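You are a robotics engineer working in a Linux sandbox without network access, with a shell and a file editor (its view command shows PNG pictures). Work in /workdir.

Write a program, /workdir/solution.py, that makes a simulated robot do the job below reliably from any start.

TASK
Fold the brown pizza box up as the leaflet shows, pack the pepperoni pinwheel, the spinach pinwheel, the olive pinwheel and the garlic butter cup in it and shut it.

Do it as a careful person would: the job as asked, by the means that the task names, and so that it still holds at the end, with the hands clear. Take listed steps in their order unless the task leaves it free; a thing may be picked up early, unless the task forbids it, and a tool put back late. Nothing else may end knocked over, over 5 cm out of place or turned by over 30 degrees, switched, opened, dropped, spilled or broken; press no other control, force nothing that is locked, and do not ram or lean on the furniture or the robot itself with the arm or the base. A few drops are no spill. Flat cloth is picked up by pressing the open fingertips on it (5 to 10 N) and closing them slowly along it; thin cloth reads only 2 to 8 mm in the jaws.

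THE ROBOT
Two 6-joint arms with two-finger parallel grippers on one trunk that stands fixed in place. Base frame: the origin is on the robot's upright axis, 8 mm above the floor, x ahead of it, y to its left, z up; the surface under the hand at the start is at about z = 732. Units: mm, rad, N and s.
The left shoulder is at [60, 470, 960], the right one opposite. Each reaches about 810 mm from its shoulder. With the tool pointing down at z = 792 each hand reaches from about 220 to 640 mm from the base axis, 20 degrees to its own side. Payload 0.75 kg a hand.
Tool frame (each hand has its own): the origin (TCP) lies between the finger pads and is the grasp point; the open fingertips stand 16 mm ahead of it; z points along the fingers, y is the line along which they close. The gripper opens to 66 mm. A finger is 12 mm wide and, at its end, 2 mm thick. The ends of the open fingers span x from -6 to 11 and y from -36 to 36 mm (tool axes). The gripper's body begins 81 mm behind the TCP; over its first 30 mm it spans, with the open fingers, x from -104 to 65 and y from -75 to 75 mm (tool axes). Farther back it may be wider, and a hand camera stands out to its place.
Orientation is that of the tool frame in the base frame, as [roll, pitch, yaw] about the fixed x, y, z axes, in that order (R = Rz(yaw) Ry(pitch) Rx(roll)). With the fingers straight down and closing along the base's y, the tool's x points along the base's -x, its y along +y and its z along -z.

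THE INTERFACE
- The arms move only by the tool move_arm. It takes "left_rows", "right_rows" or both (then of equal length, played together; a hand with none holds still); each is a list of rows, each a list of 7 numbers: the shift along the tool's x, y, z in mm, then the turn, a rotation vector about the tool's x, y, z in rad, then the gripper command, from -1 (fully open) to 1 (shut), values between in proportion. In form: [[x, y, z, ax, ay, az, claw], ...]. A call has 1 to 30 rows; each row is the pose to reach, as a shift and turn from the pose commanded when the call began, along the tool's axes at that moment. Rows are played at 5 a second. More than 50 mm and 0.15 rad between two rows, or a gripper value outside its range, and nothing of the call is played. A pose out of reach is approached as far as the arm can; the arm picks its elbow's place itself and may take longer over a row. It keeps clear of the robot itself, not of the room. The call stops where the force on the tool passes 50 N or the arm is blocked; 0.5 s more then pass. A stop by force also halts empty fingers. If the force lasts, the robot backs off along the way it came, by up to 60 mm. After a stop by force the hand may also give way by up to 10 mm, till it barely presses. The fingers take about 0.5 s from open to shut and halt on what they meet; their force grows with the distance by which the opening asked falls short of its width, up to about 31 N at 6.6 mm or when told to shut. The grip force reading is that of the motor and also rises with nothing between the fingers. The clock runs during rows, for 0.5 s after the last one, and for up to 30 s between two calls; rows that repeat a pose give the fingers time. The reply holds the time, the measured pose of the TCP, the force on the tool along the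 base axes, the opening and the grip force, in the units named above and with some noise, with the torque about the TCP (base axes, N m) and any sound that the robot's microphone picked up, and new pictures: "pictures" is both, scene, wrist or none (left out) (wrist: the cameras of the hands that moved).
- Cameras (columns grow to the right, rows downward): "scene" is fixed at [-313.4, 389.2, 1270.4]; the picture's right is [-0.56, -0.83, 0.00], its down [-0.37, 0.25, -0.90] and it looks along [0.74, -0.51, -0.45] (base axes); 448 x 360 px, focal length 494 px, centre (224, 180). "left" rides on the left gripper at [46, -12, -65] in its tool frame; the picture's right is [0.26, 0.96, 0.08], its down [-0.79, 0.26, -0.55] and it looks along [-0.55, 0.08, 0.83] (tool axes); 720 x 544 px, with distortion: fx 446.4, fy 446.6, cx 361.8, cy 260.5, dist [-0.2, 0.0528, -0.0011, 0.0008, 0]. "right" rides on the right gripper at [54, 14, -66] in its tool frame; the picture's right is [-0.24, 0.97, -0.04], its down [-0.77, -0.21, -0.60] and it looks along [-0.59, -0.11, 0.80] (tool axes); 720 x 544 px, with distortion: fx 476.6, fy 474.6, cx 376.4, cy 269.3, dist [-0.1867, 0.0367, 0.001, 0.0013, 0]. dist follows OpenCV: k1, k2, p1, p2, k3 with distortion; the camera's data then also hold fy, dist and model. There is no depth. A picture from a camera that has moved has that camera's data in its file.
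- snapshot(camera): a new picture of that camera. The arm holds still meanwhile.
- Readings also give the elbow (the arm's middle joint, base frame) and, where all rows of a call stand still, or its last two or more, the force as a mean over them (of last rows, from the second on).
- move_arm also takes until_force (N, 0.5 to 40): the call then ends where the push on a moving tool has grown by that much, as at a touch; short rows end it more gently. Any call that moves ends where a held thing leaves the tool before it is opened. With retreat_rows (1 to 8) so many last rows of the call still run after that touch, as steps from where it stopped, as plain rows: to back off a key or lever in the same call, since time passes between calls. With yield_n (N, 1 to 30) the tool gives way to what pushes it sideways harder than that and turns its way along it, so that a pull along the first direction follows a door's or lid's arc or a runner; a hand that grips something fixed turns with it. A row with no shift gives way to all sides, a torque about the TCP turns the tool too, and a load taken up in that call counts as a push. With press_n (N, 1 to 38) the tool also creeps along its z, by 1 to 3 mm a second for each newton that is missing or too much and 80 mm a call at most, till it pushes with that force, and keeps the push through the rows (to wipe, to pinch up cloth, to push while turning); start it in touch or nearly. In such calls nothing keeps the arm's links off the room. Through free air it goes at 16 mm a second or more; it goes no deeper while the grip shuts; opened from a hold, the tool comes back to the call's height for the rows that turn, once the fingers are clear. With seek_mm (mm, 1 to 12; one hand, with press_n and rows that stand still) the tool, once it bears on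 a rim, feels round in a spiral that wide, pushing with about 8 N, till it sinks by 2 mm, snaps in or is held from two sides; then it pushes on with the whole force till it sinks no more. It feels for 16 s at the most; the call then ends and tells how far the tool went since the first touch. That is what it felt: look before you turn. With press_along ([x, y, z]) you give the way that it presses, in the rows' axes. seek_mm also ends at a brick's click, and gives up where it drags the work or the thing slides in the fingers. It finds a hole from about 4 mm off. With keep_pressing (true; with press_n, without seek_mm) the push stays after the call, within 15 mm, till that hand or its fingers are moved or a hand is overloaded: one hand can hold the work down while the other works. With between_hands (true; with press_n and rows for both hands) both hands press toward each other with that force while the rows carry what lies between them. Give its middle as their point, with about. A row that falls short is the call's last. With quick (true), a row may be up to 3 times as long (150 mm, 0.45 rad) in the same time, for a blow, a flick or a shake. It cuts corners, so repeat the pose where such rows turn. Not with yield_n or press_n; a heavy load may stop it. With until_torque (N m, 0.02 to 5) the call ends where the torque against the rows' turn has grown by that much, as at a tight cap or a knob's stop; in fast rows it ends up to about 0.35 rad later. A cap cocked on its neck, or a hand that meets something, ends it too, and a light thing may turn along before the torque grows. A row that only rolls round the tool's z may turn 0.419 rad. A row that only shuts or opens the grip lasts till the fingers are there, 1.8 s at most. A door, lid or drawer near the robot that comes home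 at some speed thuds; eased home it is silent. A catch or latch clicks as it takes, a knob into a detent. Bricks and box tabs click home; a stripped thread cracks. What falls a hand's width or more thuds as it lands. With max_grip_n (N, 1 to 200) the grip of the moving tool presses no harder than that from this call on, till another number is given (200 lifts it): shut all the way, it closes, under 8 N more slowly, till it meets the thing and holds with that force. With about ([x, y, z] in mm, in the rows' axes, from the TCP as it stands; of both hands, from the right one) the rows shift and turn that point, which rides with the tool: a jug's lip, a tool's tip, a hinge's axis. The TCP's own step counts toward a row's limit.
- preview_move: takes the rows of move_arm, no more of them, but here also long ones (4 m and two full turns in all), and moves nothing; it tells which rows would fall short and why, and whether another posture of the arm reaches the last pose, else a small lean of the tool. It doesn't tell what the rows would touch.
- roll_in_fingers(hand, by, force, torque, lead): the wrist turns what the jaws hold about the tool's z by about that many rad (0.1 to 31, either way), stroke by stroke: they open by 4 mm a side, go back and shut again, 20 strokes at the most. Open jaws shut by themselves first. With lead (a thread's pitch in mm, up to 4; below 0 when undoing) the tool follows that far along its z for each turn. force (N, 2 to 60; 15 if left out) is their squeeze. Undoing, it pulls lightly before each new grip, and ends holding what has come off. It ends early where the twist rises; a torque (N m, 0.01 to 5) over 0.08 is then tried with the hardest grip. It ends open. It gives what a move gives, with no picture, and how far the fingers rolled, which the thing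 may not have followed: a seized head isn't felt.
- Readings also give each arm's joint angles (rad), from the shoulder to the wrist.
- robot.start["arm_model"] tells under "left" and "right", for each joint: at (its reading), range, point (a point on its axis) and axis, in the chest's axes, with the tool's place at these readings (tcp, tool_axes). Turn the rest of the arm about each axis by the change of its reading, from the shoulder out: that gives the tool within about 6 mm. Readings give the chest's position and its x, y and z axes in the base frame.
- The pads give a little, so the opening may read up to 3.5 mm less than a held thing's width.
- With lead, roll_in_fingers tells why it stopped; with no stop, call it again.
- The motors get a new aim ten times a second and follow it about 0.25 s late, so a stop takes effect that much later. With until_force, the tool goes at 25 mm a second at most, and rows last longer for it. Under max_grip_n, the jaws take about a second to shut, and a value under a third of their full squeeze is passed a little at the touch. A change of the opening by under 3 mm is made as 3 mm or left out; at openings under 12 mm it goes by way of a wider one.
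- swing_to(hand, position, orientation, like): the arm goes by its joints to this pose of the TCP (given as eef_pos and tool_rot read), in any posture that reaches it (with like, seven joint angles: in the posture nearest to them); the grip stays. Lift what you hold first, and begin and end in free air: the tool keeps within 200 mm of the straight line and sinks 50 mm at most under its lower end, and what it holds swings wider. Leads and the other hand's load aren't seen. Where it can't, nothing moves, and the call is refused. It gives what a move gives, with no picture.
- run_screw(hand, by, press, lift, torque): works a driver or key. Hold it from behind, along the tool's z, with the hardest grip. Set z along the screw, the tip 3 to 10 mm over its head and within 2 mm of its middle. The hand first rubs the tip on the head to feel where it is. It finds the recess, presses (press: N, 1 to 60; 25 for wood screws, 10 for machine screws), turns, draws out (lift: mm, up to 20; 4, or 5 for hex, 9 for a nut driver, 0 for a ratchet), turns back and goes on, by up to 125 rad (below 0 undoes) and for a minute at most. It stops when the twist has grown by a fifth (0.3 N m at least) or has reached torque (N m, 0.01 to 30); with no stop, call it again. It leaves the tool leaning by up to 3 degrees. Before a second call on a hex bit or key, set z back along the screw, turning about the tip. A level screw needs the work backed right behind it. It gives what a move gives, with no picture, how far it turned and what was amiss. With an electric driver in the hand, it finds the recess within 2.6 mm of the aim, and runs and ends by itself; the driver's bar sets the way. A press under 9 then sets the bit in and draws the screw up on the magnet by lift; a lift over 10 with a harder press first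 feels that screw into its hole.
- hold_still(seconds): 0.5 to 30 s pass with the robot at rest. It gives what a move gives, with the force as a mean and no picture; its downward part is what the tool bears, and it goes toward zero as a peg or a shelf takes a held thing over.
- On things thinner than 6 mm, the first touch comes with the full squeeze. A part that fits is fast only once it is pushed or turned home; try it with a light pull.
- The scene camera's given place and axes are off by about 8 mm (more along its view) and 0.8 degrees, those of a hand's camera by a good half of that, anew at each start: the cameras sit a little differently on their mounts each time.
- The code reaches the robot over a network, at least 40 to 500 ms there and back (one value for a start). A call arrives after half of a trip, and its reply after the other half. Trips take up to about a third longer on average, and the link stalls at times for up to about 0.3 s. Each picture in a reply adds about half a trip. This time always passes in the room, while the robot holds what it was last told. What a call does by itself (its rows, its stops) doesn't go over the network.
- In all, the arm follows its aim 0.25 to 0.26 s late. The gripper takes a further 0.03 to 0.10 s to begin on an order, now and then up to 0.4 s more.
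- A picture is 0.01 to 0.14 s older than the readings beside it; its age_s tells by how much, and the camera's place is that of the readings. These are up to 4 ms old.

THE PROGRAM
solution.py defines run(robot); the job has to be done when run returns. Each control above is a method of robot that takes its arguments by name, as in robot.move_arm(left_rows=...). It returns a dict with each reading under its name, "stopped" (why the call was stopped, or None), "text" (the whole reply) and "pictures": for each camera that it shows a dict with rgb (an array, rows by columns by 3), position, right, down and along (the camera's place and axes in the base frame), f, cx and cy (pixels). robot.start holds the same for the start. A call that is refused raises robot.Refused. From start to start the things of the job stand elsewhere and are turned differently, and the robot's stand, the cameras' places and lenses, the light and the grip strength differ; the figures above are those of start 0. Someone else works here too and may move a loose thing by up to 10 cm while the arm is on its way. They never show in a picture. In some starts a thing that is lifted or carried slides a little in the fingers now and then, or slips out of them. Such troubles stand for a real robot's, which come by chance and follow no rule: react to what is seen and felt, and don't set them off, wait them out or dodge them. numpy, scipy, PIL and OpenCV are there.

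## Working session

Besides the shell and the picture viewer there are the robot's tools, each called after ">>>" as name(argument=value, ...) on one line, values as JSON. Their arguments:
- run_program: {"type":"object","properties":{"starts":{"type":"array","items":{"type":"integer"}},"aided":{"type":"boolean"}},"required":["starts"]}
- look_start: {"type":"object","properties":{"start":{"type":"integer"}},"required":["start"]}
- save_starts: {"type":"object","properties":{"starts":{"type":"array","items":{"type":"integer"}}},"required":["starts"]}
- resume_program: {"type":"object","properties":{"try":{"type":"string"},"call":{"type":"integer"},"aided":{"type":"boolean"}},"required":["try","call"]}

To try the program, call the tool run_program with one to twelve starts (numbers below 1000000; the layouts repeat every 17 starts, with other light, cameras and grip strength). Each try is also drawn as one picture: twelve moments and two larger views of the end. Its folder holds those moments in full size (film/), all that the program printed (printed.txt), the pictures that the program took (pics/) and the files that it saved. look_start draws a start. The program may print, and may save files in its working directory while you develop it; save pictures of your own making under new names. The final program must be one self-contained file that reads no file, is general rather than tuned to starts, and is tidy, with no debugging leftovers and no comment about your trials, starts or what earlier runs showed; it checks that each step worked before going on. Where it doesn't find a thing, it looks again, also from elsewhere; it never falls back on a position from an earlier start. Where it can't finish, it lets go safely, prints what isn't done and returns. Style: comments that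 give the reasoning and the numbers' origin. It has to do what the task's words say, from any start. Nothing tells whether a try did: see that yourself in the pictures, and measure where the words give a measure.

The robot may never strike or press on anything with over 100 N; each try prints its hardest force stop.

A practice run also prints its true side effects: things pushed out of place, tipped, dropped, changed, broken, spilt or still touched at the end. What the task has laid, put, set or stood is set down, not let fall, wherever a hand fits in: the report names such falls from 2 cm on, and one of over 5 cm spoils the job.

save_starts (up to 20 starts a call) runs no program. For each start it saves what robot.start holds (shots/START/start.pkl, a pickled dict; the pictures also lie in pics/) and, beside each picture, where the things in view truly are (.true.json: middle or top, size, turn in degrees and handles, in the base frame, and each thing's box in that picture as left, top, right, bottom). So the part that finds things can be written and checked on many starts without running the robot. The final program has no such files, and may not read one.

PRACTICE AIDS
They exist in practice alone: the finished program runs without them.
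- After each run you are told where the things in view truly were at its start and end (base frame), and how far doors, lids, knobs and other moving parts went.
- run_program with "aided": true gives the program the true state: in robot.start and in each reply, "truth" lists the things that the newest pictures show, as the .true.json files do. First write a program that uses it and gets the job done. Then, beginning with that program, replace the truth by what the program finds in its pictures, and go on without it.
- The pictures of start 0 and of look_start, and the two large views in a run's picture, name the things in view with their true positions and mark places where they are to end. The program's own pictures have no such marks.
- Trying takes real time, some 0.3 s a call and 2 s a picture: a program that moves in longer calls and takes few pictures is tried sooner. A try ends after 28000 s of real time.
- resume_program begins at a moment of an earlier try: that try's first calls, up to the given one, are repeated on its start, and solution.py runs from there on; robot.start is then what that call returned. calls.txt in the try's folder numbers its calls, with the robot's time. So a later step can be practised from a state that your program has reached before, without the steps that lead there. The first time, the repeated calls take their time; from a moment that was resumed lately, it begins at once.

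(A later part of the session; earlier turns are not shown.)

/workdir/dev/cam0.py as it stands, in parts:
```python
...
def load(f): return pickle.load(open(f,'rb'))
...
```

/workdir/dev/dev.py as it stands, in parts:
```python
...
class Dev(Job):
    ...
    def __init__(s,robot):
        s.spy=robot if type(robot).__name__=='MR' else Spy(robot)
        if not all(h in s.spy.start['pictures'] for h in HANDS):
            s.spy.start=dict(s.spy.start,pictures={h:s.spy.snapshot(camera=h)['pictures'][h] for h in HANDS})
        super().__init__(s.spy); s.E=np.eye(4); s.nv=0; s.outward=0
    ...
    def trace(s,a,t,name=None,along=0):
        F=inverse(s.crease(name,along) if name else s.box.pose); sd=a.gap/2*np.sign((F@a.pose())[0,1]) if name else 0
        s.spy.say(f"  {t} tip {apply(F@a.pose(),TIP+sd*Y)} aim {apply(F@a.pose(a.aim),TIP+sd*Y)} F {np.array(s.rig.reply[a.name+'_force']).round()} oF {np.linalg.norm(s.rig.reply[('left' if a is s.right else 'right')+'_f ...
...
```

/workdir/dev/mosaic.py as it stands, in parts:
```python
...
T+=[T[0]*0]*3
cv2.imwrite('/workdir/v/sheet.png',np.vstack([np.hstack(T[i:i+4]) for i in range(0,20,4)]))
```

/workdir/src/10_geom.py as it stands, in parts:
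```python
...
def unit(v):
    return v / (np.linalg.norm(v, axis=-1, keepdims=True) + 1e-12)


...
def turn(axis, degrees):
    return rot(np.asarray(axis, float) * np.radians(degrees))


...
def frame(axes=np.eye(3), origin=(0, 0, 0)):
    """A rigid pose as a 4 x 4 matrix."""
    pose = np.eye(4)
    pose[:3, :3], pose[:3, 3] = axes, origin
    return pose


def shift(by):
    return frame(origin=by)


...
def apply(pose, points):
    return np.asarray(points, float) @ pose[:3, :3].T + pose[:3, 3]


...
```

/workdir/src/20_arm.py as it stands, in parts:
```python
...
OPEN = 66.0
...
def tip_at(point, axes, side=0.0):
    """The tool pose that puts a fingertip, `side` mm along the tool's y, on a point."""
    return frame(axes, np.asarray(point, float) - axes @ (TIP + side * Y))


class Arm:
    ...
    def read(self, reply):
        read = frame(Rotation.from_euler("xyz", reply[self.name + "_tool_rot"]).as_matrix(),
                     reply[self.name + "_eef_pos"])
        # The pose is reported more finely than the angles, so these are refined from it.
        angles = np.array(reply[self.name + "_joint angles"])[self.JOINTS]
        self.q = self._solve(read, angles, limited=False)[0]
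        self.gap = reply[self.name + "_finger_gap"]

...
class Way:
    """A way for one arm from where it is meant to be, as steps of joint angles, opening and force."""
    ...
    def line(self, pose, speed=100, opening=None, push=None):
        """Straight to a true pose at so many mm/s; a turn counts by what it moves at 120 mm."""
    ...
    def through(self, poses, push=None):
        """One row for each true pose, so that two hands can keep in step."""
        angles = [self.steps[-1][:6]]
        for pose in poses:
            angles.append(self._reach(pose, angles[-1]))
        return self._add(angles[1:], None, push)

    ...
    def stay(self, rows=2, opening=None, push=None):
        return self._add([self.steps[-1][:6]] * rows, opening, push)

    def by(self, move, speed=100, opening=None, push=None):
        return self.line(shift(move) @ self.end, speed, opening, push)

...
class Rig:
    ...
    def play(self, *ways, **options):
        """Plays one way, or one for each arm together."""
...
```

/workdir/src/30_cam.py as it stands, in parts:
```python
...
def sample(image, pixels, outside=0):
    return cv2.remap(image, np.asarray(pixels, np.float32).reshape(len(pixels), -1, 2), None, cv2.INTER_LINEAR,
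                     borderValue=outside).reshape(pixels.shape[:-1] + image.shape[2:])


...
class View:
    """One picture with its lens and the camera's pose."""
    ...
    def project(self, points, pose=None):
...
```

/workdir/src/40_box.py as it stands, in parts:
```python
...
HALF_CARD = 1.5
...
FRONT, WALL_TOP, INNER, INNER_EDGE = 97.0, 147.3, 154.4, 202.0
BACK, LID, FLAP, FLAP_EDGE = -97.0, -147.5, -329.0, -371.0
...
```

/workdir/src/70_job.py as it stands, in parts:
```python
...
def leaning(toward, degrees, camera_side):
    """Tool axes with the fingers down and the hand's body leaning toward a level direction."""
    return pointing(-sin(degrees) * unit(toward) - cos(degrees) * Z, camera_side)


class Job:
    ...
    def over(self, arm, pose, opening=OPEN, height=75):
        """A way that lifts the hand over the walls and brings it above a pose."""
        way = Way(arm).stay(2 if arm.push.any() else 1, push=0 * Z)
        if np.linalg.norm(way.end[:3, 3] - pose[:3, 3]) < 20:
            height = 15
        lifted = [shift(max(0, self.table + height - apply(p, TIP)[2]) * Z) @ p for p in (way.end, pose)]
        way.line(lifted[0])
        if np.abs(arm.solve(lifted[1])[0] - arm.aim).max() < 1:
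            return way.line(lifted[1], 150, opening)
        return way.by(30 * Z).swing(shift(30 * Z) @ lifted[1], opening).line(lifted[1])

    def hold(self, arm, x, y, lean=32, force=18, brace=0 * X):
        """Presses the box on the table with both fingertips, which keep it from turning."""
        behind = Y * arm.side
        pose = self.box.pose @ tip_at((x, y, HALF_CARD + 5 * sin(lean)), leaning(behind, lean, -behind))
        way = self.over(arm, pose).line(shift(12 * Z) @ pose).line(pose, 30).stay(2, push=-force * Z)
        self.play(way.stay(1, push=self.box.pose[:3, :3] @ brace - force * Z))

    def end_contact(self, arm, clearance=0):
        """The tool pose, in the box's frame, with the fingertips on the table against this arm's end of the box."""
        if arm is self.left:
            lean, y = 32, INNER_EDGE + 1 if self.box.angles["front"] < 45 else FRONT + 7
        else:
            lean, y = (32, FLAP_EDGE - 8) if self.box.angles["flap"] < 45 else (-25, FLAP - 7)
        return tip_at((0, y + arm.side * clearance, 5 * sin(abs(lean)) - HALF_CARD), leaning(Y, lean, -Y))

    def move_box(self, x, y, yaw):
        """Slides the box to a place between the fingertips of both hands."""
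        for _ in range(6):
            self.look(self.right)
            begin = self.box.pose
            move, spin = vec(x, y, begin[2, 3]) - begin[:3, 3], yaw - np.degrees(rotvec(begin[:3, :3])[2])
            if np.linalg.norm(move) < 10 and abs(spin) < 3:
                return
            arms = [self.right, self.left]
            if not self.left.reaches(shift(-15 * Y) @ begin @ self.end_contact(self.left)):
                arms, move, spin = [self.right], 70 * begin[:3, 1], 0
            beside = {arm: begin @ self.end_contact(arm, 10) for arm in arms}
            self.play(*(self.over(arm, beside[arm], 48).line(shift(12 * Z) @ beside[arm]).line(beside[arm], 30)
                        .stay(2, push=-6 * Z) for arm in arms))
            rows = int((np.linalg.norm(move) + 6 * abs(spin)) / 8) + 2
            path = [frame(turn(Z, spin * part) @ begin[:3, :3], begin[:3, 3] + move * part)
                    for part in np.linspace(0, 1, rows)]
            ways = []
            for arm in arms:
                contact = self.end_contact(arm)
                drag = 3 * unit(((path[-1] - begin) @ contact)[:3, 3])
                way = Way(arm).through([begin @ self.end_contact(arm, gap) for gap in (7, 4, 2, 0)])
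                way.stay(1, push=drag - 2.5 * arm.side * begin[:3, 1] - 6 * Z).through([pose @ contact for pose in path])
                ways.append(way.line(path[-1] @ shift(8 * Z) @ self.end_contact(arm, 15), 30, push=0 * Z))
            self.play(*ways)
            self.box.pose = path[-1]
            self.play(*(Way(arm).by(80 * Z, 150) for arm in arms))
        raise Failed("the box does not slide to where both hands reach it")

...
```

>>> run_program(starts=[7,14], aided=true)

```text
start 7: the program ran to its end; ended at 305 s after 116 calls; force stops 0; side effects: none; picture: runs/031_start7/film.png
truly, at the start (base frame, mm): brown pizza box middle [450.0, -235.0, 743.0], turned 176.0 degrees; pepperoni pinwheel middle [432.0, 153.0, 752.0], turned 10.0 degrees; brown pizza box inside top [450.0, -237.0, 745.0], turned 176.0 degrees; spinach pinwheel middle [550.0, 144.0, 752.0], turned 178.0 degrees; olive pinwheel middle [624.0, 138.0, 752.0], turned 91.0 degrees; garlic butter cup middle [331.0, 94.0, 752.0], turned -84.0 degrees; brown pizza box right side middle [333.0, -227.0, 743.0], turned to 0.0 degrees (shut 90.0, open 0.0); brown pizza box back wall middle [441.0, -357.0, 743.0], turned to -0.0 degrees (shut 90.0, open 0.0); brown pizza box front wall middle [459.0, -113.0, 743.0], turned to -0.0 degrees (shut 90.0, open 0.0); brown pizza box left side middle [567.0, -244.0, 743.0], turned to 0.0 degrees (shut 90.0, open 0.0); brown pizza box right back ear middle [325.0, -348.0, 743.0], turned to 0.0 degrees (shut 90.0, open 0.0); brown pizza box right front ear middle [342.0, -105.0, 743.0], turned to -0.0 degrees (shut 90.0, open 0.0); brown pizza box wall top middle [461.0, -85.0, 743.0], turned to -0.0 degrees (shut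 90.0, open 0.0); brown pizza box left back ear middle [558.0, -365.0, 743.0], turned to 0.0 degrees (shut 90.0, open 0.0); brown pizza box inner wall middle [463.0, -56.0, 743.0], turned to 0.0 degrees (shut 90.0, open 0.0); brown pizza box left front ear middle [576.0, -122.0, 743.0], turned to -0.0 degrees (shut 90.0, open 0.0)
truly, at the end (base frame, mm): brown pizza box middle [439.0, 22.0, 743.0], turned 171.0 degrees; brown pizza box inside top [438.0, 21.0, 745.0], turned 171.0 degrees; spinach pinwheel middle [491.0, 386.0, 752.0], turned -159.0 degrees; olive pinwheel middle [409.0, 387.0, 752.0], turned 138.0 degrees; garlic butter cup middle [573.0, 471.0, 752.0], turned -31.0 degrees; brown pizza box lid flap middle [382.0, -325.0, 744.0], turned to -0.0 degrees (shut 90.0, open 0.0); brown pizza box inner wall middle [468.0, 200.0, 744.0], turned to -0.0 degrees (shut 90.0, open 0.0); brown pizza box wall top middle [463.0, 171.0, 744.0], turned to -0.0 degrees (shut 90.0, open 0.0); brown pizza box front wall middle [458.0, 143.0, 744.0], turned to 0.0 degrees (shut 90.0, open 0.0); brown pizza box left front ear middle [554.0, 128.0, 768.0], turned to -1.3 degrees (shut 90.0, open 0.0); brown pizza box lid middle [400.0, -214.0, 744.0], turned to 0.0 degrees (shut 90.0, open 0.0); brown pizza box right front ear middle [343.0, 162.0, 744.0], turned to 0.0 degrees (shut 90.0, open 0.0); brown pizza box left lid wing middle [505.0, -235.0, 744.0], turned to 0.0 degrees (shut 90.0, open 0.0); brown pizza box right lid wing middle [294.0, -200.0, 744.0], turned to 0.0 degrees (shut 90.0, open 0.0); brown pizza box left side middle [534.0, 7.0, 769.0], turned to 79.2 degrees (shut 90.0, open 0.0); brown pizza box right side middle [323.0, 41.0, 744.0],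 turned to 0.0 degrees (shut 90.0, open 0.0)
truly, parts that move: brown pizza box right side turns from 90 (shut) to 0 (open) degrees: 0 at the start, 0 to 0 on the way, 0 at the end; brown pizza box back wall turns from 90 (shut) to 0 (open) degrees: -0 at the start, -0 to -0 on the way, -0 at the end; brown pizza box front wall turns from 90 (shut) to 0 (open) degrees: -0 at the start, -0 to -0 on the way, 0 at the end; brown pizza box left side turns from 90 (shut) to 0 (open) degrees: 0 at the start, 0 to 135 on the way, 79.2 at the end; brown pizza box right back ear turns from 90 (shut) to 0 (open) degrees: 0 at the start, 0 to 0 on the way, 0 at the end; brown pizza box right front ear turns from 90 (shut) to 0 (open) degrees: -0 at the start, -0 to -0 on the way, 0 at the end; brown pizza box wall top turns from 90 (shut) to 0 (open) degrees: -0 at the start, -0 to -0 on the way, -0 at the end; brown pizza box left back ear turns from 90 (shut) to 0 (open) degrees: 0 at the start, -1.4 to 0 on the way, -1.4 at the end

start 14: the program ran to its end; ended at 384 s after 137 calls; force stops 0; side effects: none; picture: runs/031_start14/film.png
truly, at the start (base frame, mm): brown pizza box middle [431.0, -347.0, 746.0], turned -179.0 degrees; pepperoni pinwheel middle [553.0, -27.0, 754.0], turned 121.0 degrees; brown pizza box inside top [431.0, -349.0, 747.0], turned -179.0 degrees; spinach pinwheel middle [377.0, -7.0, 754.0], turned 100.0 degrees; olive pinwheel middle [568.0, -145.0, 754.0], turned -20.0 degrees; garlic butter cup middle [299.0, -93.0, 756.0], turned 71.0 degrees; brown pizza box right front ear middle [311.0, -227.0, 746.0], turned to -0.0 degrees (shut 90.0, open 0.0); brown pizza box right side middle [314.0, -349.0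, 746.0], turned to 0.0 degrees (shut 90.0, open 0.0); brown pizza box front wall middle [428.0, -225.0, 746.0], turned to -0.0 degrees (shut 90.0, open 0.0); brown pizza box wall top middle [427.0, -196.0, 746.0], turned to -0.0 degrees (shut 90.0, open 0.0); brown pizza box inner wall middle [427.0, -167.0, 746.0], turned to 0.0 degrees (shut 90.0, open 0.0); brown pizza box right back ear middle [316.0, -471.0, 746.0], turned to 0.0 degrees (shut 90.0, open 0.0); brown pizza box back wall middle [433.0, -469.0, 746.0], turned to -0.0 degrees (shut 90.0, open 0.0); brown pizza box left front ear middle [545.0, -222.0, 746.0], turned to -0.0 degrees (shut 90.0, open 0.0); brown pizza box left side middle [548.0, -344.0, 746.0], turned to 0.0 degrees (shut 90.0, open 0.0); brown pizza box left back ear middle [550.0, -466.0, 746.0], turned to 0.0 degrees (shut 90.0, open 0.0)
truly, at the end (base frame, mm): brown pizza box middle [423.0, 22.0, 746.0], turned 170.0 degrees; pepperoni pinwheel middle [495.0, 383.0, 754.0], turned -179.0 degrees; brown pizza box inside top [422.0, 21.0, 747.0], turned 170.0 degrees; olive pinwheel middle [573.0, 469.0, 754.0], turned 61.0 degrees; garlic butter cup middle [414.0, 385.0, 756.0], turned 125.0 degrees; brown pizza box lid flap middle [364.0, -324.0, 746.0], turned to -0.0 degrees (shut 90.0, open 0.0); brown pizza box inner wall middle [453.0, 199.0, 746.0], turned to -0.0 degrees (shut 90.0, open 0.0); brown pizza box wall top middle [448.0, 171.0, 746.0], turned to 0.0 degrees (shut 90.0, open 0.0); brown pizza box front wall middle [443.0, 143.0, 746.0], turned to 0.0 degrees (shut 90.0, open 0.0); brown pizza box left front ear middle [539.0, 127.0, 771.0], turned to -1.0 degrees (shut 90.0, open 0.0); brown pizza box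 lid middle [383.0, -213.0, 746.0], turned to 0.0 degrees (shut 90.0, open 0.0); brown pizza box right front ear middle [328.0, 163.0, 746.0], turned to 0.0 degrees (shut 90.0, open 0.0); brown pizza box left lid wing middle [488.0, -235.0, 746.0], turned to 0.0 degrees (shut 90.0, open 0.0); brown pizza box right lid wing middle [276.0, -199.0, 746.0], turned to 0.0 degrees (shut 90.0, open 0.0); brown pizza box left side middle [518.0, 6.0, 771.0], turned to 79.0 degrees (shut 90.0, open 0.0); brown pizza box right side middle [307.0, 42.0, 746.0], turned to 0.0 degrees (shut 90.0, open 0.0)
truly, parts that move: brown pizza box right front ear turns from 90 (shut) to 0 (open) degrees: -0 at the start, -0 to -0 on the way, 0 at the end; brown pizza box right side turns from 90 (shut) to 0 (open) degrees: 0 at the start, 0 to 0 on the way, 0 at the end; brown pizza box front wall turns from 90 (shut) to 0 (open) degrees: -0 at the start, -0 to -0 on the way, 0 at the end; brown pizza box wall top turns from 90 (shut) to 0 (open) degrees: -0 at the start, -0 to -0 on the way, 0 at the end; brown pizza box inner wall turns from 90 (shut) to 0 (open) degrees: 0 at the start, 0 to 0 on the way, -0 at the end; brown pizza box right back ear turns from 90 (shut) to 0 (open) degrees: 0 at the start, 0 to 0 on the way, 0 at the end; brown pizza box back wall turns from 90 (shut) to 0 (open) degrees: -0 at the start, -0 to -0 on the way, -0 at the end; brown pizza box left front ear turns from 90 (shut) to 0 (open) degrees: -0 at the start, -1 to -0 on the way, -1 at the end
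```

```bash
cd /workdir && ./pr . 170 | grep -v "^cal" | uniq -f 2
```

```text
== runs/031_start14
STEP calibrate call 2
STEP clear_table call 33
[38 97s] grip 49.5 4.1 | 431 -347 746 yaw 1 
[45 122s] grip 48.8 3.5 | 431 -347 746 yaw 1 
[52 143s] grip 48.8 3.0 | 431 -347 746 yaw 1 
[58 162s] grip 48.2 3.9 | 431 -347 746 yaw 1 
[65 187s] grip 49.2 3.3 | 431 -347 746 yaw 1 
[72 208s] grip 49.8 4.0 | 431 -347 746 yaw 1 
STEP raise_sides call 76
[78 223s] L | 431 -347 746 yaw 1 
[83 236s] L | 431 -276 746 yaw 1 
[89 257s] L | 385 104 746 yaw 1 
[98 296s] prised tip [42.2 8.5 27.8] aim [41. 4.8 27.4] F [18. -1. -2.] oF 26 gap 66 | 384 105 746 yaw 1 fS=39
[101 298s] L | 384 105 746 yaw 1 fS=18
[103 313s] pushed to 140 tip [-25.8 80.2 29.1] aim [-27.8 82. 25.3] F [8. -4. 2.] oF 25 gap 66 | 384 105 746 yaw 1 fS=135 fFE=-1 fBE=-1
[106 315s] L | 384 105 746 yaw 1 fS=80 fFE=-1 fBE=-1
[114 337s] L | 407 46 746 yaw -7 fS=79 fFE=-1 fBE?-1
[119 347s] L | 416 28 746 yaw -9 fS=79 fFE=-1 fBE?-1
[124 356s] L | 420 22 746 yaw -10 fS=79 fFE=-1 fBE?-1
[129 366s] L | 422 23 746 yaw -10 fS=79 fFE=-1 fBE?-1
[134 375s] L | 422 22 746 yaw -10 fS=79 fFE=-1 fBE?-1
Traceback (most recent call last):
 File "solution.py", line 988, in run
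 print('STEP',st,'call',j.spy.n+BASE); getattr(j,st)()
 File "solution.py", line 776, in raise_sides
 self.move_box(*place)
 File "solution.py", line 683, in move_box
 raise Failed("the box does not slide to where both hands reach it")
<run_path>.Failed: the box does not slide to where both hands reach it
== runs/031_start7
STEP calibrate call 2
STEP clear_table call 32
[37 92s] grip 48.5 1.3 | 450 -235 743 yaw -4 
[43 108s] grip 48.8 1.3 | 450 -235 743 yaw -4 
[49 125s] grip 45.5 2.4 | 450 -235 743 yaw -4 
[55 142s] grip 44.9 4.8 | 450 -235 743 yaw -4 
STEP raise_sides call 59
[61 157s] L | 450 -235 743 yaw -4 
[67 178s] L | 383 102 744 yaw 0 
[72 195s] L | 384 102 743 yaw 1 
[76 217s] prised tip [42.1 7.4 27. ] aim [41. 4.8 27.4] F [18. -2. -2.] oF 24 gap 66 | 383 103 743 yaw 1 fS=35
[79 219s] L | 383 103 743 yaw 1 fS=16
[81 234s] pushed to 140 tip [-26.9 81.3 29.1] aim [-28.4 82. 25.4] F [9. -4. 2.] oF 22 gap 65 | 383 103 743 yaw 1 fS=135 fFE=-1 fBE=-1
[84 236s] L | 383 103 743 yaw 1 fS=80 fFE=-1 fBE=-1
[93 259s] L | 418 36 744 yaw -11 fS=79 fFE=-1 fBE?-1
[98 268s] L | 431 25 744 yaw -11 fS=79 fFE=-1 fBE?-1
[103 278s] L | 438 22 744 yaw -10 fS=79 fFE=-1 fBE?-1
[113 296s] L | 438 22 744 yaw -9 fS=79 fFE=-1 fBE?-1
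Traceback (most recent call last):
 File "solution.py", line 988, in run
 print('STEP',st,'call',j.spy.n+BASE); getattr(j,st)()
 File "solution.py", line 776, in raise_sides
 self.move_box(*place)
 File "solution.py", line 683, in move_box
 raise Failed("the box does not slide to where both hands reach it")
<run_path>.Failed: the box does not slide to where both hands reach it
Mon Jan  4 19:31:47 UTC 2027
```

```bash
cd /workdir && python3 - <<'E'
t=open('src/70_job.py').read()
t=t.replace("drag = 3 * unit(","drag = 4 * unit(").replace("way.stay(1, push=drag - 2.5 * arm.side * begin[:3, 1] - 6 * Z).through([pose @ contact for pose in path])",
"""grip = -6 * arm.side * begin[:3, 1] - 5 * Z
                ways.append(way.stay(3, push=grip).stay(1, push=grip + drag).through([pose @ contact for pose in path]))""")
t=t.replace('''                ways.append(way.line(path[-1] @ shift(8 * Z) @ self.end_contact(arm, 15), 30, push=0 * Z))
''','')
t=t.replace('''            self.play(*(Way(arm).by(80 * Z, 150) for arm in arms))
''','''            for arm in arms:
                self.trace(arm, "moved")
            self.play(*(Way(arm).line(path[-1] @ self.end_contact(arm, 10), 30, push=-2 * Z).by(80 * Z, push=0 * Z)
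                        for arm in arms))
''')
t=t.replace("if np.linalg.norm(move) < 10 and abs(spin) < 3:","if abs(move[0]) < 10 and abs(move[1]) < 15 and abs(spin) < 3:")
t=t.replace('''            self.move_box(*place)
            self.hold(self.right, x, -6''','''            if self.box.angles[name] > 70:
                continue
            self.move_box(*place)
            self.hold(self.right, x, -6''')
open('src/70_job.py','w').write(t)
E
./mk raise_sides,fold_ears,raise_front,roll_over 031_start7 clear_table && ./mock | grep -E 'FAIL'
```

```text
resume runs/031_start7 59
```

>>> resume_program(try="runs/031_start7", call=59, aided=true)

```text
start 7: the program ran to its end; ended at 597 s after 167 calls; force stops 0; side effects: side order is still touched; picture: runs/032_start7/film.png
truly, at the start (base frame, mm): brown pizza box middle [450.0, -235.0, 743.0], turned 176.0 degrees; pepperoni pinwheel middle [432.0, 153.0, 752.0], turned 10.0 degrees; brown pizza box inside top [450.0, -237.0, 745.0], turned 176.0 degrees; spinach pinwheel middle [550.0, 144.0, 752.0], turned 178.0 degrees; olive pinwheel middle [624.0, 138.0, 752.0], turned 91.0 degrees; garlic butter cup middle [331.0, 94.0, 752.0], turned -84.0 degrees; brown pizza box right side middle [333.0, -227.0, 743.0], turned to 0.0 degrees (shut 90.0, open 0.0); brown pizza box back wall middle [441.0, -357.0, 743.0], turned to -0.0 degrees (shut 90.0, open 0.0); brown pizza box front wall middle [459.0, -113.0, 743.0], turned to -0.0 degrees (shut 90.0, open 0.0); brown pizza box left side middle [567.0, -244.0, 743.0], turned to 0.0 degrees (shut 90.0, open 0.0); brown pizza box right back ear middle [325.0, -348.0, 743.0], turned to 0.0 degrees (shut 90.0, open 0.0);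 brown pizza box right front ear middle [342.0, -105.0, 743.0], turned to -0.0 degrees (shut 90.0, open 0.0); brown pizza box wall top middle [461.0, -85.0, 743.0], turned to -0.0 degrees (shut 90.0, open 0.0); brown pizza box left back ear middle [558.0, -365.0, 743.0], turned to 0.0 degrees (shut 90.0, open 0.0); brown pizza box inner wall middle [463.0, -56.0, 743.0], turned to 0.0 degrees (shut 90.0, open 0.0); brown pizza box left front ear middle [576.0, -122.0, 743.0], turned to -0.0 degrees (shut 90.0, open 0.0)
truly, at the end (base frame, mm): brown pizza box middle [414.0, 30.0, 743.0], turned 175.0 degrees; pepperoni pinwheel middle [574.0, 386.0, 752.0], turned 41.0 degrees; brown pizza box inside top [414.0, 29.0, 745.0], turned 175.0 degrees; spinach pinwheel middle [491.0, 386.0, 752.0], turned -159.0 degrees; olive pinwheel middle [409.0, 387.0, 752.0], turned 138.0 degrees; garlic butter cup middle [573.0, 471.0, 752.0], turned -31.0 degrees; brown pizza box back wall middle [404.0, -92.0, 744.0], turned to 0.1 degrees (shut 90.0, open 0.0); brown pizza box right back ear middle [335.0, -61.0, 776.0], turned to 81.1 degrees (shut 90.0, open 0.0); brown pizza box left side middle [511.0, 22.0, 769.0], turned to 78.7 degrees (shut 90.0, open 0.0); brown pizza box right front ear middle [352.0, 134.0, 776.0], turned to 81.3 degrees (shut 90.0, open 0.0); brown pizza box inner wall middle [429.0, 195.0, 771.0], turned to -0.1 degrees (shut 90.0, open 0.0); brown pizza box front wall middle [425.0, 152.0, 744.0], turned to 0.5 degrees (shut 90.0, open 0.0); brown pizza box right side middle [316.0, 39.0, 768.0], turned to 73.3 degrees (shut 90.0, open 0.0); brown pizza box wall top middle [427.0, 179.0, 747.0], turned to 56.0 degrees (shut 90.0, open 0.0);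 brown pizza box left front ear middle [520.0, 144.0, 769.0], turned to 1.5 degrees (shut 90.0, open 0.0); brown pizza box left back ear middle [500.0, -99.0, 768.0], turned to -0.0 degrees (shut 90.0, open 0.0)
truly, parts that move: brown pizza box right side turns from 90 (shut) to 0 (open) degrees: 0 at the start, 0 to 132.7 on the way, 73.3 at the end; brown pizza box back wall turns from 90 (shut) to 0 (open) degrees: -0 at the start, -0 to 0.8 on the way, 0.1 at the end; brown pizza box front wall turns from 90 (shut) to 0 (open) degrees: -0 at the start, -3.8 to 2.4 on the way, 0.5 at the end; brown pizza box left side turns from 90 (shut) to 0 (open) degrees: 0 at the start, 0 to 134.7 on the way, 78.7 at the end; brown pizza box right back ear turns from 90 (shut) to 0 (open) degrees: 0 at the start, 0 to 137.2 on the way, 81.1 at the end; brown pizza box right front ear turns from 90 (shut) to 0 (open) degrees: -0 at the start, -0 to 137.6 on the way, 81.3 at the end; brown pizza box wall top turns from 90 (shut) to 0 (open) degrees: -0 at the start, -0 to 57.9 on the way, 56 at the end; brown pizza box left back ear turns from 90 (shut) to 0 (open) degrees: 0 at the start, -0.9 to 0 on the way, -0 at the end
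```

```bash
cd /workdir && ./pr . 190 | grep -v "^cal" | uniq -f 2
```

```text
== runs/032_start7
STEP raise_sides call 61
[4 157s] L | 450 -235 743 yaw -4 
[7 177s] moved tip [-2.2 -371.2 1.2] aim [-0. -379. 1.1] F [-3. -10. 6.] oF 8 gap 47 | 414 110 744 yaw -3 
[7 177s] moved tip [-1.4 197.1 4.6] aim [-0. 203. 1.1] F [4. -4. 5.] oF 12 gap 48 | 414 110 744 yaw -3 
[10 180s] L | 414 117 744 yaw -3 
[12 188s] moved tip [-4.5 -373.1 -0.5] aim [-0. -379. 1.2] F [5. 5. -3.] oF 7 gap 47 | 395 109 744 yaw -1 
[12 188s] moved tip [-0.3 197.4 4. ] aim [0. 203. 1.1] F [6. 1. 2.] oF 7 gap 48 | 395 109 744 yaw -1 
[15 190s] L | 395 115 744 yaw -1 
[17 198s] moved tip [-2.7 -375.2 -0.9] aim [-0. -379. 1.2] F [6. 5. -2.] oF 8 gap 47 | 385 107 744 yaw -0 
[17 198s] moved tip [-1.2 198.6 3.8] aim [0. 203. 1.1] F [6. 4. 4.] oF 8 gap 48 | 385 107 744 yaw -0 
[20 200s] L | 385 112 744 yaw -0 
[25 217s] L | 385 112 743 yaw -0 
[29 239s] prised tip [41.4 6.9 27.3] aim [40.8 4.8 27.4] F [16. -3. -2.] oF 23 gap 66 | 384 113 743 yaw -0 fS=36
[32 241s] L | 384 113 743 yaw -0 fS=17
[34 255s] pushed to 140 tip [-27.1 80.2 29.5] aim [-28.5 82. 25.4] F [8. -4. 2.] oF 20 gap 64 | 384 113 743 yaw -0 fS=135 fFE=-1 fBE=-1
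[37 258s] L | 384 113 743 yaw -0 fS=80 fFE=-1 fBE=-1
[43 279s] moved tip [0.3 -374.7 0.1] aim [-0. -379. 1.1] F [5. 4. -2.] oF 10 gap 47 | 418 46 744 yaw -8 fS=79 fFE=-1 fBE?-1
[43 279s] moved tip [0.1 192.2 4.5] aim [-0. 203. 1.1] F [-7. 4. 6.] oF 7 gap 48 | 418 46 744 yaw -8 fS=79 fFE=-1 fBE?-1
[46 281s] L | 419 53 744 yaw -8 fS=79 fFE=-1 fBE?-1
[48 290s] moved tip [-0.5 -370.8 -0.6] aim [-0. -379. 1.1] F [-5. 3. 8.] oF 11 gap 49 | 431 34 743 yaw -9 fS=79 fFE=-1 fBE?-1
[48 290s] moved tip [-1.2 192.2 4.1] aim [-0. 203. 1.1] F [-7. 4. 7.] oF 10 gap 48 | 431 34 743 yaw -9 fS=79 fFE=-1 fBE?-1
[51 292s] L | 433 41 744 yaw -9 fS=79 fFE=-1 fBE?-1
[53 300s] moved tip [0.2 -373.6 -0.3] aim [-0. -379. 1.1] F [-5. -1. 2.] oF 11 gap 49 | 440 27 743 yaw -9 fS=79 fFE=-1 fBE?-1
[53 300s] moved tip [-1.2 193.2 4.1] aim [-0. 203. 1.1] F [-6. 5. 8.] oF 5 gap 48 | 440 27 743 yaw -9 fS=79 fFE=-1 fBE?-1
[56 302s] L | 441 33 744 yaw -9 fS=79 fFE=-1 fBE?-1
[58 309s] moved tip [-1.5 -374.9 -0.6] aim [-0. -379. 1.1] F [-8. -1. 8.] oF 11 gap 48 | 448 24 744 yaw -9 fS=79 fFE=-1 fBE?-1
[58 309s] moved tip [0.5 196. 3.9] aim [-0. 203. 1.1] F [-5. 6. 8.] oF 11 gap 48 | 448 24 744 yaw -9 fS=79 fFE=-1 fBE?-1
[61 311s] L | 449 30 743 yaw -9 fS=79 fFE=-1 fBE?-1
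[66 328s] L | 449 30 743 yaw -9 fS=79 fFE=-1 fBE=-1
[70 350s] prised tip [43. -6.7 23.1] aim [40.9 -4.8 27.4] F [-8. 1. -5.] oF 23 gap 66 | 450 30 743 yaw -9 fS=79 fFE=-1 fBE=-1 nS=31
[73 352s] L | 450 30 743 yaw -9 fS=79 fFE=-1 fBE=-1 nS=13
[75 367s] pushed to 140 tip [-27.7 -80.8 27.5] aim [-28.4 -82. 25.4] F [-5. 2. 6.] oF 23 gap 65 | 452 29 743 yaw -10 fS=79 fFE=-1 fBE=-1 nS=133
[78 369s] L | 451 29 743 yaw -10 fS=79 fFE=-1 fBE=-1 nS=78
STEP fold_ears call 138
[81 371s] L | 451 29 743 yaw -10 fS=79 fFE=-1 fBE=-1 nS=78
[84 388s] moved tip [-3.8 -374.4 -0.1] aim [-0. -379. 1.2] F [5. 4. -2.] oF 8 gap 49 | 430 21 744 yaw -9 fS?79 fFE=-1 fBE?-1 nS=78
[84 388s] moved tip [-2.9 194.1 4.6] aim [-0. 203. 1.1] F [8. 1. 2.] oF 7 gap 48 | 430 21 744 yaw -9 fS?79 fFE=-1 fBE?-1 nS=78
[87 390s] L | 430 27 744 yaw -9 fS?79 fFE=-1 fBE?-1 nS=78
[89 397s] moved tip [-1.8 -376.1 0.9] aim [-0. -379. 1.1] F [6. 0. -0.] oF 10 gap 49 | 419 20 744 yaw -9 fS?79 fFE=-1 fBE?-1 nS=78
[89 397s] moved tip [-0.7 198.3 3.8] aim [-0. 203. 1.1] F [9. 3. 2.] oF 6 gap 48 | 419 20 744 yaw -9 fS?79 fFE=-1 fBE?-1 nS=78
[92 400s] L | 420 25 744 yaw -9 fS?79 fFE=-1 fBE?-1 nS=78
[98 432s] pushed to 140 tip [-12.4 -135. 19.5] aim [-23.1 -123. 28.5] F [-1. 9. 9.] oF 19 gap 0 | 420 23 743 yaw -10 inner=1 fS=109 fFE=2 fBE=-1 nS=78
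[101 434s] L | 414 31 743 yaw -5 inner=1 fS=80 fFE=2 fBE=-1 nS=78
[103 451s] pushed to 140 tip [-25.4 124.5 28.4] aim [-23.3 123. 28.2] F [-4. 6. 1.] oF 15 gap 0 | 414 31 743 yaw -5 inner=1 fS=80 fFE=2 fBE=-1 nS=76 nFE=138
[106 453s] L | 414 31 743 yaw -5 inner=1 fS=80 fFE=2 fBE=-1 nS=75 nFE=81
[112 490s] pushed to 140 tip [-22.5 124.6 27.8] aim [-23. 123. 28.5] F [-7. -8. 0.] oF 17 gap 0 | 414 30 743 yaw -5 front=1 inner=1 fS=80 fFE=1 nS=75 nFE=81
[115 493s] L | 414 30 743 yaw -5 front=1 inner=1 fS=80 fFE=1 nS=75 nFE=81
[117 509s] pushed to 140 tip [-23.2 -123.1 25.9] aim [-23.7 -123. 27.8] F [-2. -5. 2.] oF 17 gap 0 | 414 30 743 yaw -5 inner=1 fS=80 fFE=1 nS=73 nFE=81 nBE=137
[120 512s] L | 414 30 743 yaw -5 inner=1 fS=80 fFE=1 nS=73 nFE=81 nBE=81
STEP raise_front call 180
[126 526s] L | 414 31 743 yaw -5 inner=1 fS=80 fFE=1 nS=73 nFE=81 nBE=81
[130 550s] prised tip [85.7 -2. 39.6] aim [95.8 -4.8 40.3] F [2. 2. -5.] oF 28 gap 66 | 414 30 743 yaw -5 front=2 top=33 inner=14 fS=79 fFE=2 nS=73 nFE=81 nBE=81
[133 552s] L | 414 30 743 yaw -5 top=14 fS=79 fFE=1 nS=73 nFE=81 nBE=81
[135 566s] front up tip [-10.2 5.6 46.1] aim [0. 0. 42.] F [-5. 5. 2.] oF 24 gap 66 | 414 30 743 yaw -5 front=1 top=58 fS=79 fFE=2 nS=73 nFE=81 nBE=81
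[137 566s] L | 414 30 743 yaw -5 front=1 top=58 fS=79 fFE=2 nS=73 nFE=81 nBE=81
STEP roll_over call 198
[140 575s] up tip [57.2 2.2 69.5] aim [66. 0. 68.] F [-5. 4. 1.] oF 23 gap 66 | 414 30 743 yaw -5 top=56 fS=79 fFE=2 nS=73 nFE=81 nBE=81
[142 575s] L | 414 30 743 yaw -5 top=56 fS=79 fFE=2 nS=73 nFE=81 nBE=81
[143 577s] roll -17 68 tip [39.8 2.6 70.4] aim [48.9 -0.2 68. ] F [-6. 6. 1.] oF 24 gap 66 | 414 30 743 yaw -5 top=56 fS=79 fFE=2 nS=73 nFE=81 nBE=81
[145 577s] L | 414 30 743 yaw -5 top=56 fS=79 fFE=2 nS=73 nFE=81 nBE=81
[146 580s] roll -29 62 tip [32.8 3.9 59.3] aim [36.9 -0.2 62. ] F [-5. 6. 0.] oF 23 gap 66 | 414 30 743 yaw -5 top=56 fS=79 fFE=2 nS=73 nFE=81 nBE=81
[148 580s] L | 414 30 743 yaw -5 top=56 fS=79 fFE=2 nS=73 nFE=81 nBE=81
[149 582s] roll -36 50 tip [31.8 2.1 45.6] aim [29.9 -0.2 50. ] F [-5. 5. 2.] oF 23 gap 66 | 414 30 743 yaw -5 top=56 fS=79 fFE=2 nS=73 nFE=81 nBE=81
[151 582s] L | 414 30 743 yaw -5 top=56 fS=79 fFE=2 nS=73 nFE=81 nBE=81
[152 584s] roll -36 36 tip [25.5 1.2 33.6] aim [23.8 -0.2 35.9] F [-4. 5. 2.] oF 23 gap 60 | 414 30 743 yaw -5 top=56 fS=79 fFE=2 nS=73 nFE=81 nBE=81
[154 584s] L | 414 30 743 yaw -5 top=56 fS=79 fFE=2 nS=73 nFE=81 nBE=81
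[155 587s] roll -27 25 tip [13. -0.1 26.4] aim [12.7 -0.2 24.9] F [-5. 5. 3.] oF 22 gap 40 | 414 30 743 yaw -5 top=56 fS=79 fFE=2 nS=73 nFE=81 nBE=81
[157 587s] L | 414 30 743 yaw -5 top=56 fS=79 fFE=2 nS=73 nFE=81 nBE=81
[158 589s] roll -17 18 tip [4.4 -0. 18.6] aim [4.8 -0.2 17.9] F [0. 0. 2.] oF 23 gap 22 | 414 30 743 yaw -5 top=56 fS=79 fFE=2 nS=73 nFE=81 nBE=81
[160 589s] L | 414 30 743 yaw -5 top=56 fS=79 fFE=2 nS=73 nFE=81 nBE=81
[167 597s] END | 414 30 743 yaw -5 top=56 fS=79 fFE=2 nS=73 nFE=81 nBE=81
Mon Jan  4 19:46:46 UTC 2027
```

```bash
cd /workdir
ls runs/031_start14/v*box* runs/032_start7/v*box* | tr '\n' ' ' | sed 's/runs.//g'; cat > dev/top.py <<'E'
import sys,glob,pickle
exec(''.join(open(f).read() for f in sorted(glob.glob('/workdir/src/*.py'))))
# rectified top view of start scene pictures around the flap end
out=[]
for st in range(17):
    S=pickle.load(open(f'/workdir/shots/{st}/start.pkl','rb')); import json
    T={t['name']:t for f in glob.glob(f'/workdir/shots/{st}/pics/*.true.json') for t in (lambda j: j if isinstance(j,list) else j['things'])(json.load(open(f)))}
    b=T['brown pizza box']; pose=frame(turn(Z,b['yaw']-180),b['centre']); e=apply(pose,(0,-371,0))
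    v=View(S['pictures']['scene']); g=np.mgrid[150:-150:-1.5,100:-260:-1.5]; P=np.stack([g[0]+e[0],g[1]+e[1],0*g[0]+e[2]],-1)
    im=sample(v.rgb,v.project(P))[...,::-1]; im=(255*(im/255)**.7).astype(np.uint8).copy()
    for d in (0,50,100): cv2.circle(im,(int((100+d)/1.5),100),2,(0,255,0),-1)
    cv2.putText(im,f'{st} {e[0]:.0f} {e[1]:.0f}',(2,12),0,.4,(0,255,255)); out.append(im)
out.append(0*im); cv2.imwrite('/workdir/v/sheet.png',np.vstack([np.hstack(out[i:i+6]) for i in (0,6,12)]))
E
python3 dev/top.py
```

```text
031_start14/v0078_box.pkl 031_start14/v0083_box.pkl 031_start14/v0089_box.pkl 031_start14/v0094_box.pkl 031_start14/v0101_box.pkl 031_start14/v0106_box.pkl 031_start14/v0108_box.pkl 031_start14/v0114_box.pkl 031_start14/v0119_box.pkl 031_start14/v0124_box.pkl 031_start14/v0129_box.pkl 031_start14/v0134_box.pkl 032_start7/v0063_box.pkl 032_start7/v0069_box.pkl 032_start7/v0074_box.pkl 032_start7/v0079_box.pkl 032_start7/v0084_box.pkl 032_start7/v0091_box.pkl 032_start7/v0096_box.pkl 032_start7/v0098_box.pkl 032_start7/v0105_box.pkl 032_start7/v0110_box.pkl 032_start7/v0115_box.pkl 032_start7/v0120_box.pkl 032_start7/v0125_box.pkl 032_start7/v0132_box.pkl 032_start7/v0137_box.pkl 032_start7/v0140_box.pkl 032_start7/v0146_box.pkl 032_start7/v0151_box.pkl 032_start7/v0160_box.pkl 032_start7/v0165_box.pkl 032_start7/v0174_box.pkl 032_start7/v0179_box.pkl 032_start7/v0185_box.pkl 032_start7/v0192_box.pkl 032_start7/v0196_box.pkl 032_start7/v0201_box.pkl 032_start7/v0204_box.pkl 032_start7/v0207_box.pkl 032_start7/v0210_box.pkl 032_start7/v0213_box.pkl 032_start7/v0216_box.pkl 032_start7/v0219_box.pkl 032_start7/v0222_box.pkl 032_start7/v0225_box.pkl 
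```

View /workdir/v/sheet.png

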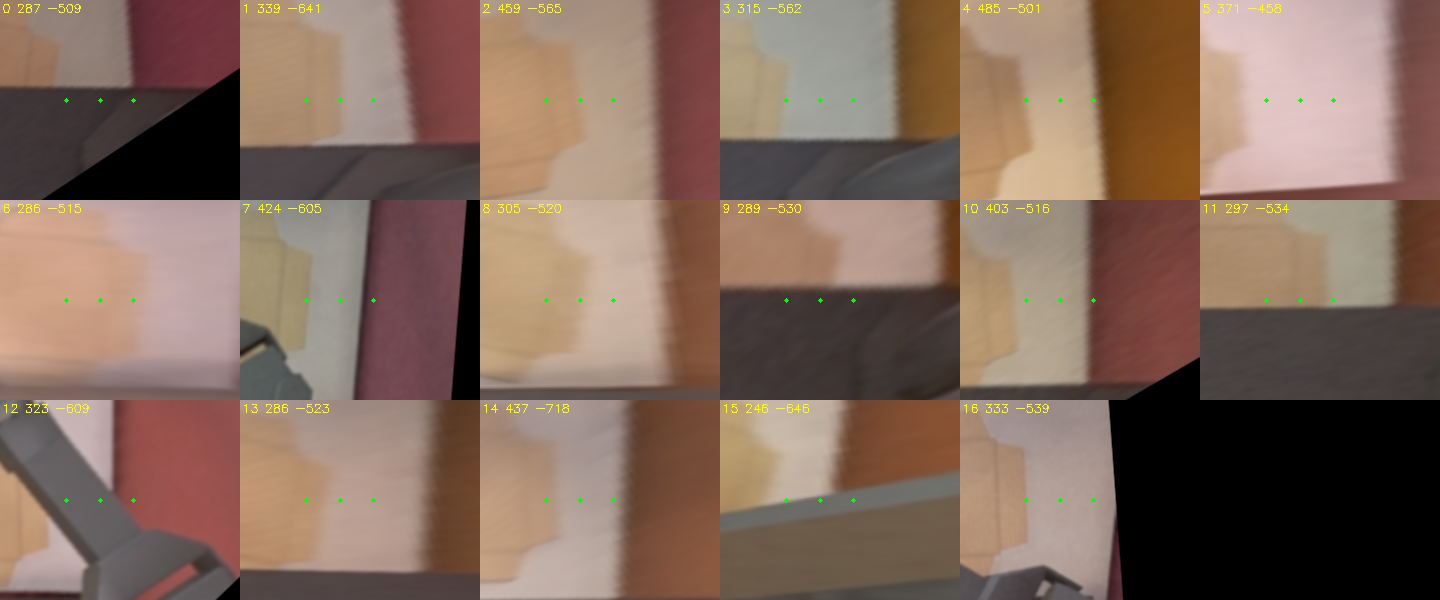

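```bash
cd /workdir && python3 - <<'E'
t=open('src/70_job.py').read()
a=t.index('        if arm is self.left:\n            lean, y'); b=t.index('    def move_box')
t=t[:a]+'''        name, edge, wall, lean = ("front", INNER_EDGE, FRONT, 30) if arm is self.left else ("flap", FLAP_EDGE, FLAP, 7)
        y = abs(edge) if self.box.angles[name] < 45 else abs(wall) + HALF_CARD
        return tip_at((15, arm.side * (y + clearance), -1), leaning(arm.side * Y, lean, -X), arm.side * OPEN / 2)

'''+t[b:]
t=t.replace("self.over(arm, beside[arm], 48)","self.over(arm, beside[arm])")
t=t.replace("return way.line(lifted[1], 150, opening)","return way.line(lifted[1], 150, opening).stay(1)").replace("opening).line(lifted[1])","opening).stay(1).line(lifted[1])")
t=t.replace("        way.line(lifted[0])\n","        way.line(lifted[0]).stay(1)\n")
t=t.replace("grip = -6 * arm.side","grip = -5 * arm.side")
open('src/70_job.py','w').write(t)
E
./mk fold_ears,raise_front,roll_over 032_start7 raise_sides && ./mock | grep -E 'FAIL|\{'
```

```text
resume runs/032_start7 138
   roll_over:831 <module>:48 {'hands': 27.41}
   roll_over:834 <module>:48 {'hands': 27.41}
```

>>> resume_program(try="runs/032_start7", call=138, aided=true)

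```text
start 7: the program ran to its end; ended at 586 s after 89 calls; force stops 1, the hardest at 50 N; side effects: side order is still touched; picture: runs/033_start7/film.png
truly, at the start (base frame, mm): brown pizza box middle [450.0, -235.0, 743.0], turned 176.0 degrees; pepperoni pinwheel middle [432.0, 153.0, 752.0], turned 10.0 degrees; brown pizza box inside top [450.0, -237.0, 745.0], turned 176.0 degrees; spinach pinwheel middle [550.0, 144.0, 752.0], turned 178.0 degrees; olive pinwheel middle [624.0, 138.0, 752.0], turned 91.0 degrees; garlic butter cup middle [331.0, 94.0, 752.0], turned -84.0 degrees; brown pizza box right side middle [333.0, -227.0, 743.0], turned to 0.0 degrees (shut 90.0, open 0.0); brown pizza box back wall middle [441.0, -357.0, 743.0], turned to -0.0 degrees (shut 90.0, open 0.0); brown pizza box front wall middle [459.0, -113.0, 743.0], turned to -0.0 degrees (shut 90.0, open 0.0); brown pizza box left side middle [567.0, -244.0, 743.0], turned to 0.0 degrees (shut 90.0, open 0.0); brown pizza box right back ear middle [325.0, -348.0, 743.0], turned to 0.0 degrees (shut 90.0, open 0.0); brown pizza box right front ear middle [342.0, -105.0, 743.0], turned to -0.0 degrees (shut 90.0, open 0.0); brown pizza box wall top middle [461.0, -85.0, 743.0], turned to -0.0 degrees (shut 90.0, open 0.0); brown pizza box left back ear middle [558.0, -365.0, 743.0], turned to 0.0 degrees (shut 90.0, open 0.0); brown pizza box inner wall middle [463.0, -56.0, 743.0], turned to 0.0 degrees (shut 90.0, open 0.0); brown pizza box left front ear middle [576.0, -122.0, 743.0], turned to -0.0 degrees (shut 90.0, open 0.0)
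truly, at the end (base frame, mm): brown pizza box middle [427.0, -12.0, 743.0], turned 168.0 degrees; pepperoni pinwheel middle [574.0, 386.0, 752.0], turned 41.0 degrees; brown pizza box inside top [427.0, -14.0, 745.0], turned 168.0 degrees; spinach pinwheel middle [491.0, 386.0, 752.0], turned -159.0 degrees; olive pinwheel middle [409.0, 387.0, 752.0], turned 138.0 degrees; garlic butter cup middle [573.0, 471.0, 752.0], turned -31.0 degrees; brown pizza box back wall middle [401.0, -131.0, 743.0], turned to 0.0 degrees (shut 90.0, open 0.0); brown pizza box left side middle [521.0, -33.0, 769.0], turned to 79.1 degrees (shut 90.0, open 0.0); brown pizza box wall top middle [460.0, 136.0, 744.0], turned to 1.2 degrees (shut 90.0, open 0.0); brown pizza box front wall middle [454.0, 108.0, 743.0], turned to -0.0 degrees (shut 90.0, open 0.0); brown pizza box left front ear middle [548.0, 87.0, 769.0], turned to 0.7 degrees (shut 90.0, open 0.0); brown pizza box right side middle [333.0, 9.0, 769.0], turned to 78.2 degrees (shut 90.0, open 0.0); brown pizza box inner wall middle [466.0, 163.0, 745.0], turned to 1.2 degrees (shut 90.0, open 0.0); brown pizza box left back ear middle [495.0, -152.0, 768.0], turned to -0.9 degrees (shut 90.0, open 0.0); brown pizza box right back ear middle [306.0, -110.0, 768.0], turned to -1.3 degrees (shut 90.0, open 0.0); brown pizza box right front ear middle [366.0, 126.0, 770.0], turned to 15.0 degrees (shut 90.0, open 0.0)
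truly, parts that move: brown pizza box right side turns from 90 (shut) to 0 (open) degrees: 0 at the start, 0 to 132.7 on the way, 78.2 at the end; brown pizza box back wall turns from 90 (shut) to 0 (open) degrees: -0 at the start, -0 to 2.3 on the way, 0 at the end; brown pizza box front wall turns from 90 (shut) to 0 (open) degrees: -0 at the start, -11.3 to 0.1 on the way, -0 at the end; brown pizza box left side turns from 90 (shut) to 0 (open) degrees: 0 at the start, 0 to 134.7 on the way, 79.1 at the end; brown pizza box right back ear turns from 90 (shut) to 0 (open) degrees: 0 at the start, -1.4 to 0 on the way, -1.3 at the end; brown pizza box right front ear turns from 90 (shut) to 0 (open) degrees: -0 at the start, -0 to 33.4 on the way, 15 at the end; brown pizza box wall top turns from 90 (shut) to 0 (open) degrees: -0 at the start, -0.1 to 8.8 on the way, 1.2 at the end; brown pizza box left back ear turns from 90 (shut) to 0 (open) degrees: 0 at the start, -0.9 to 0 on the way, -0.9 at the end
```

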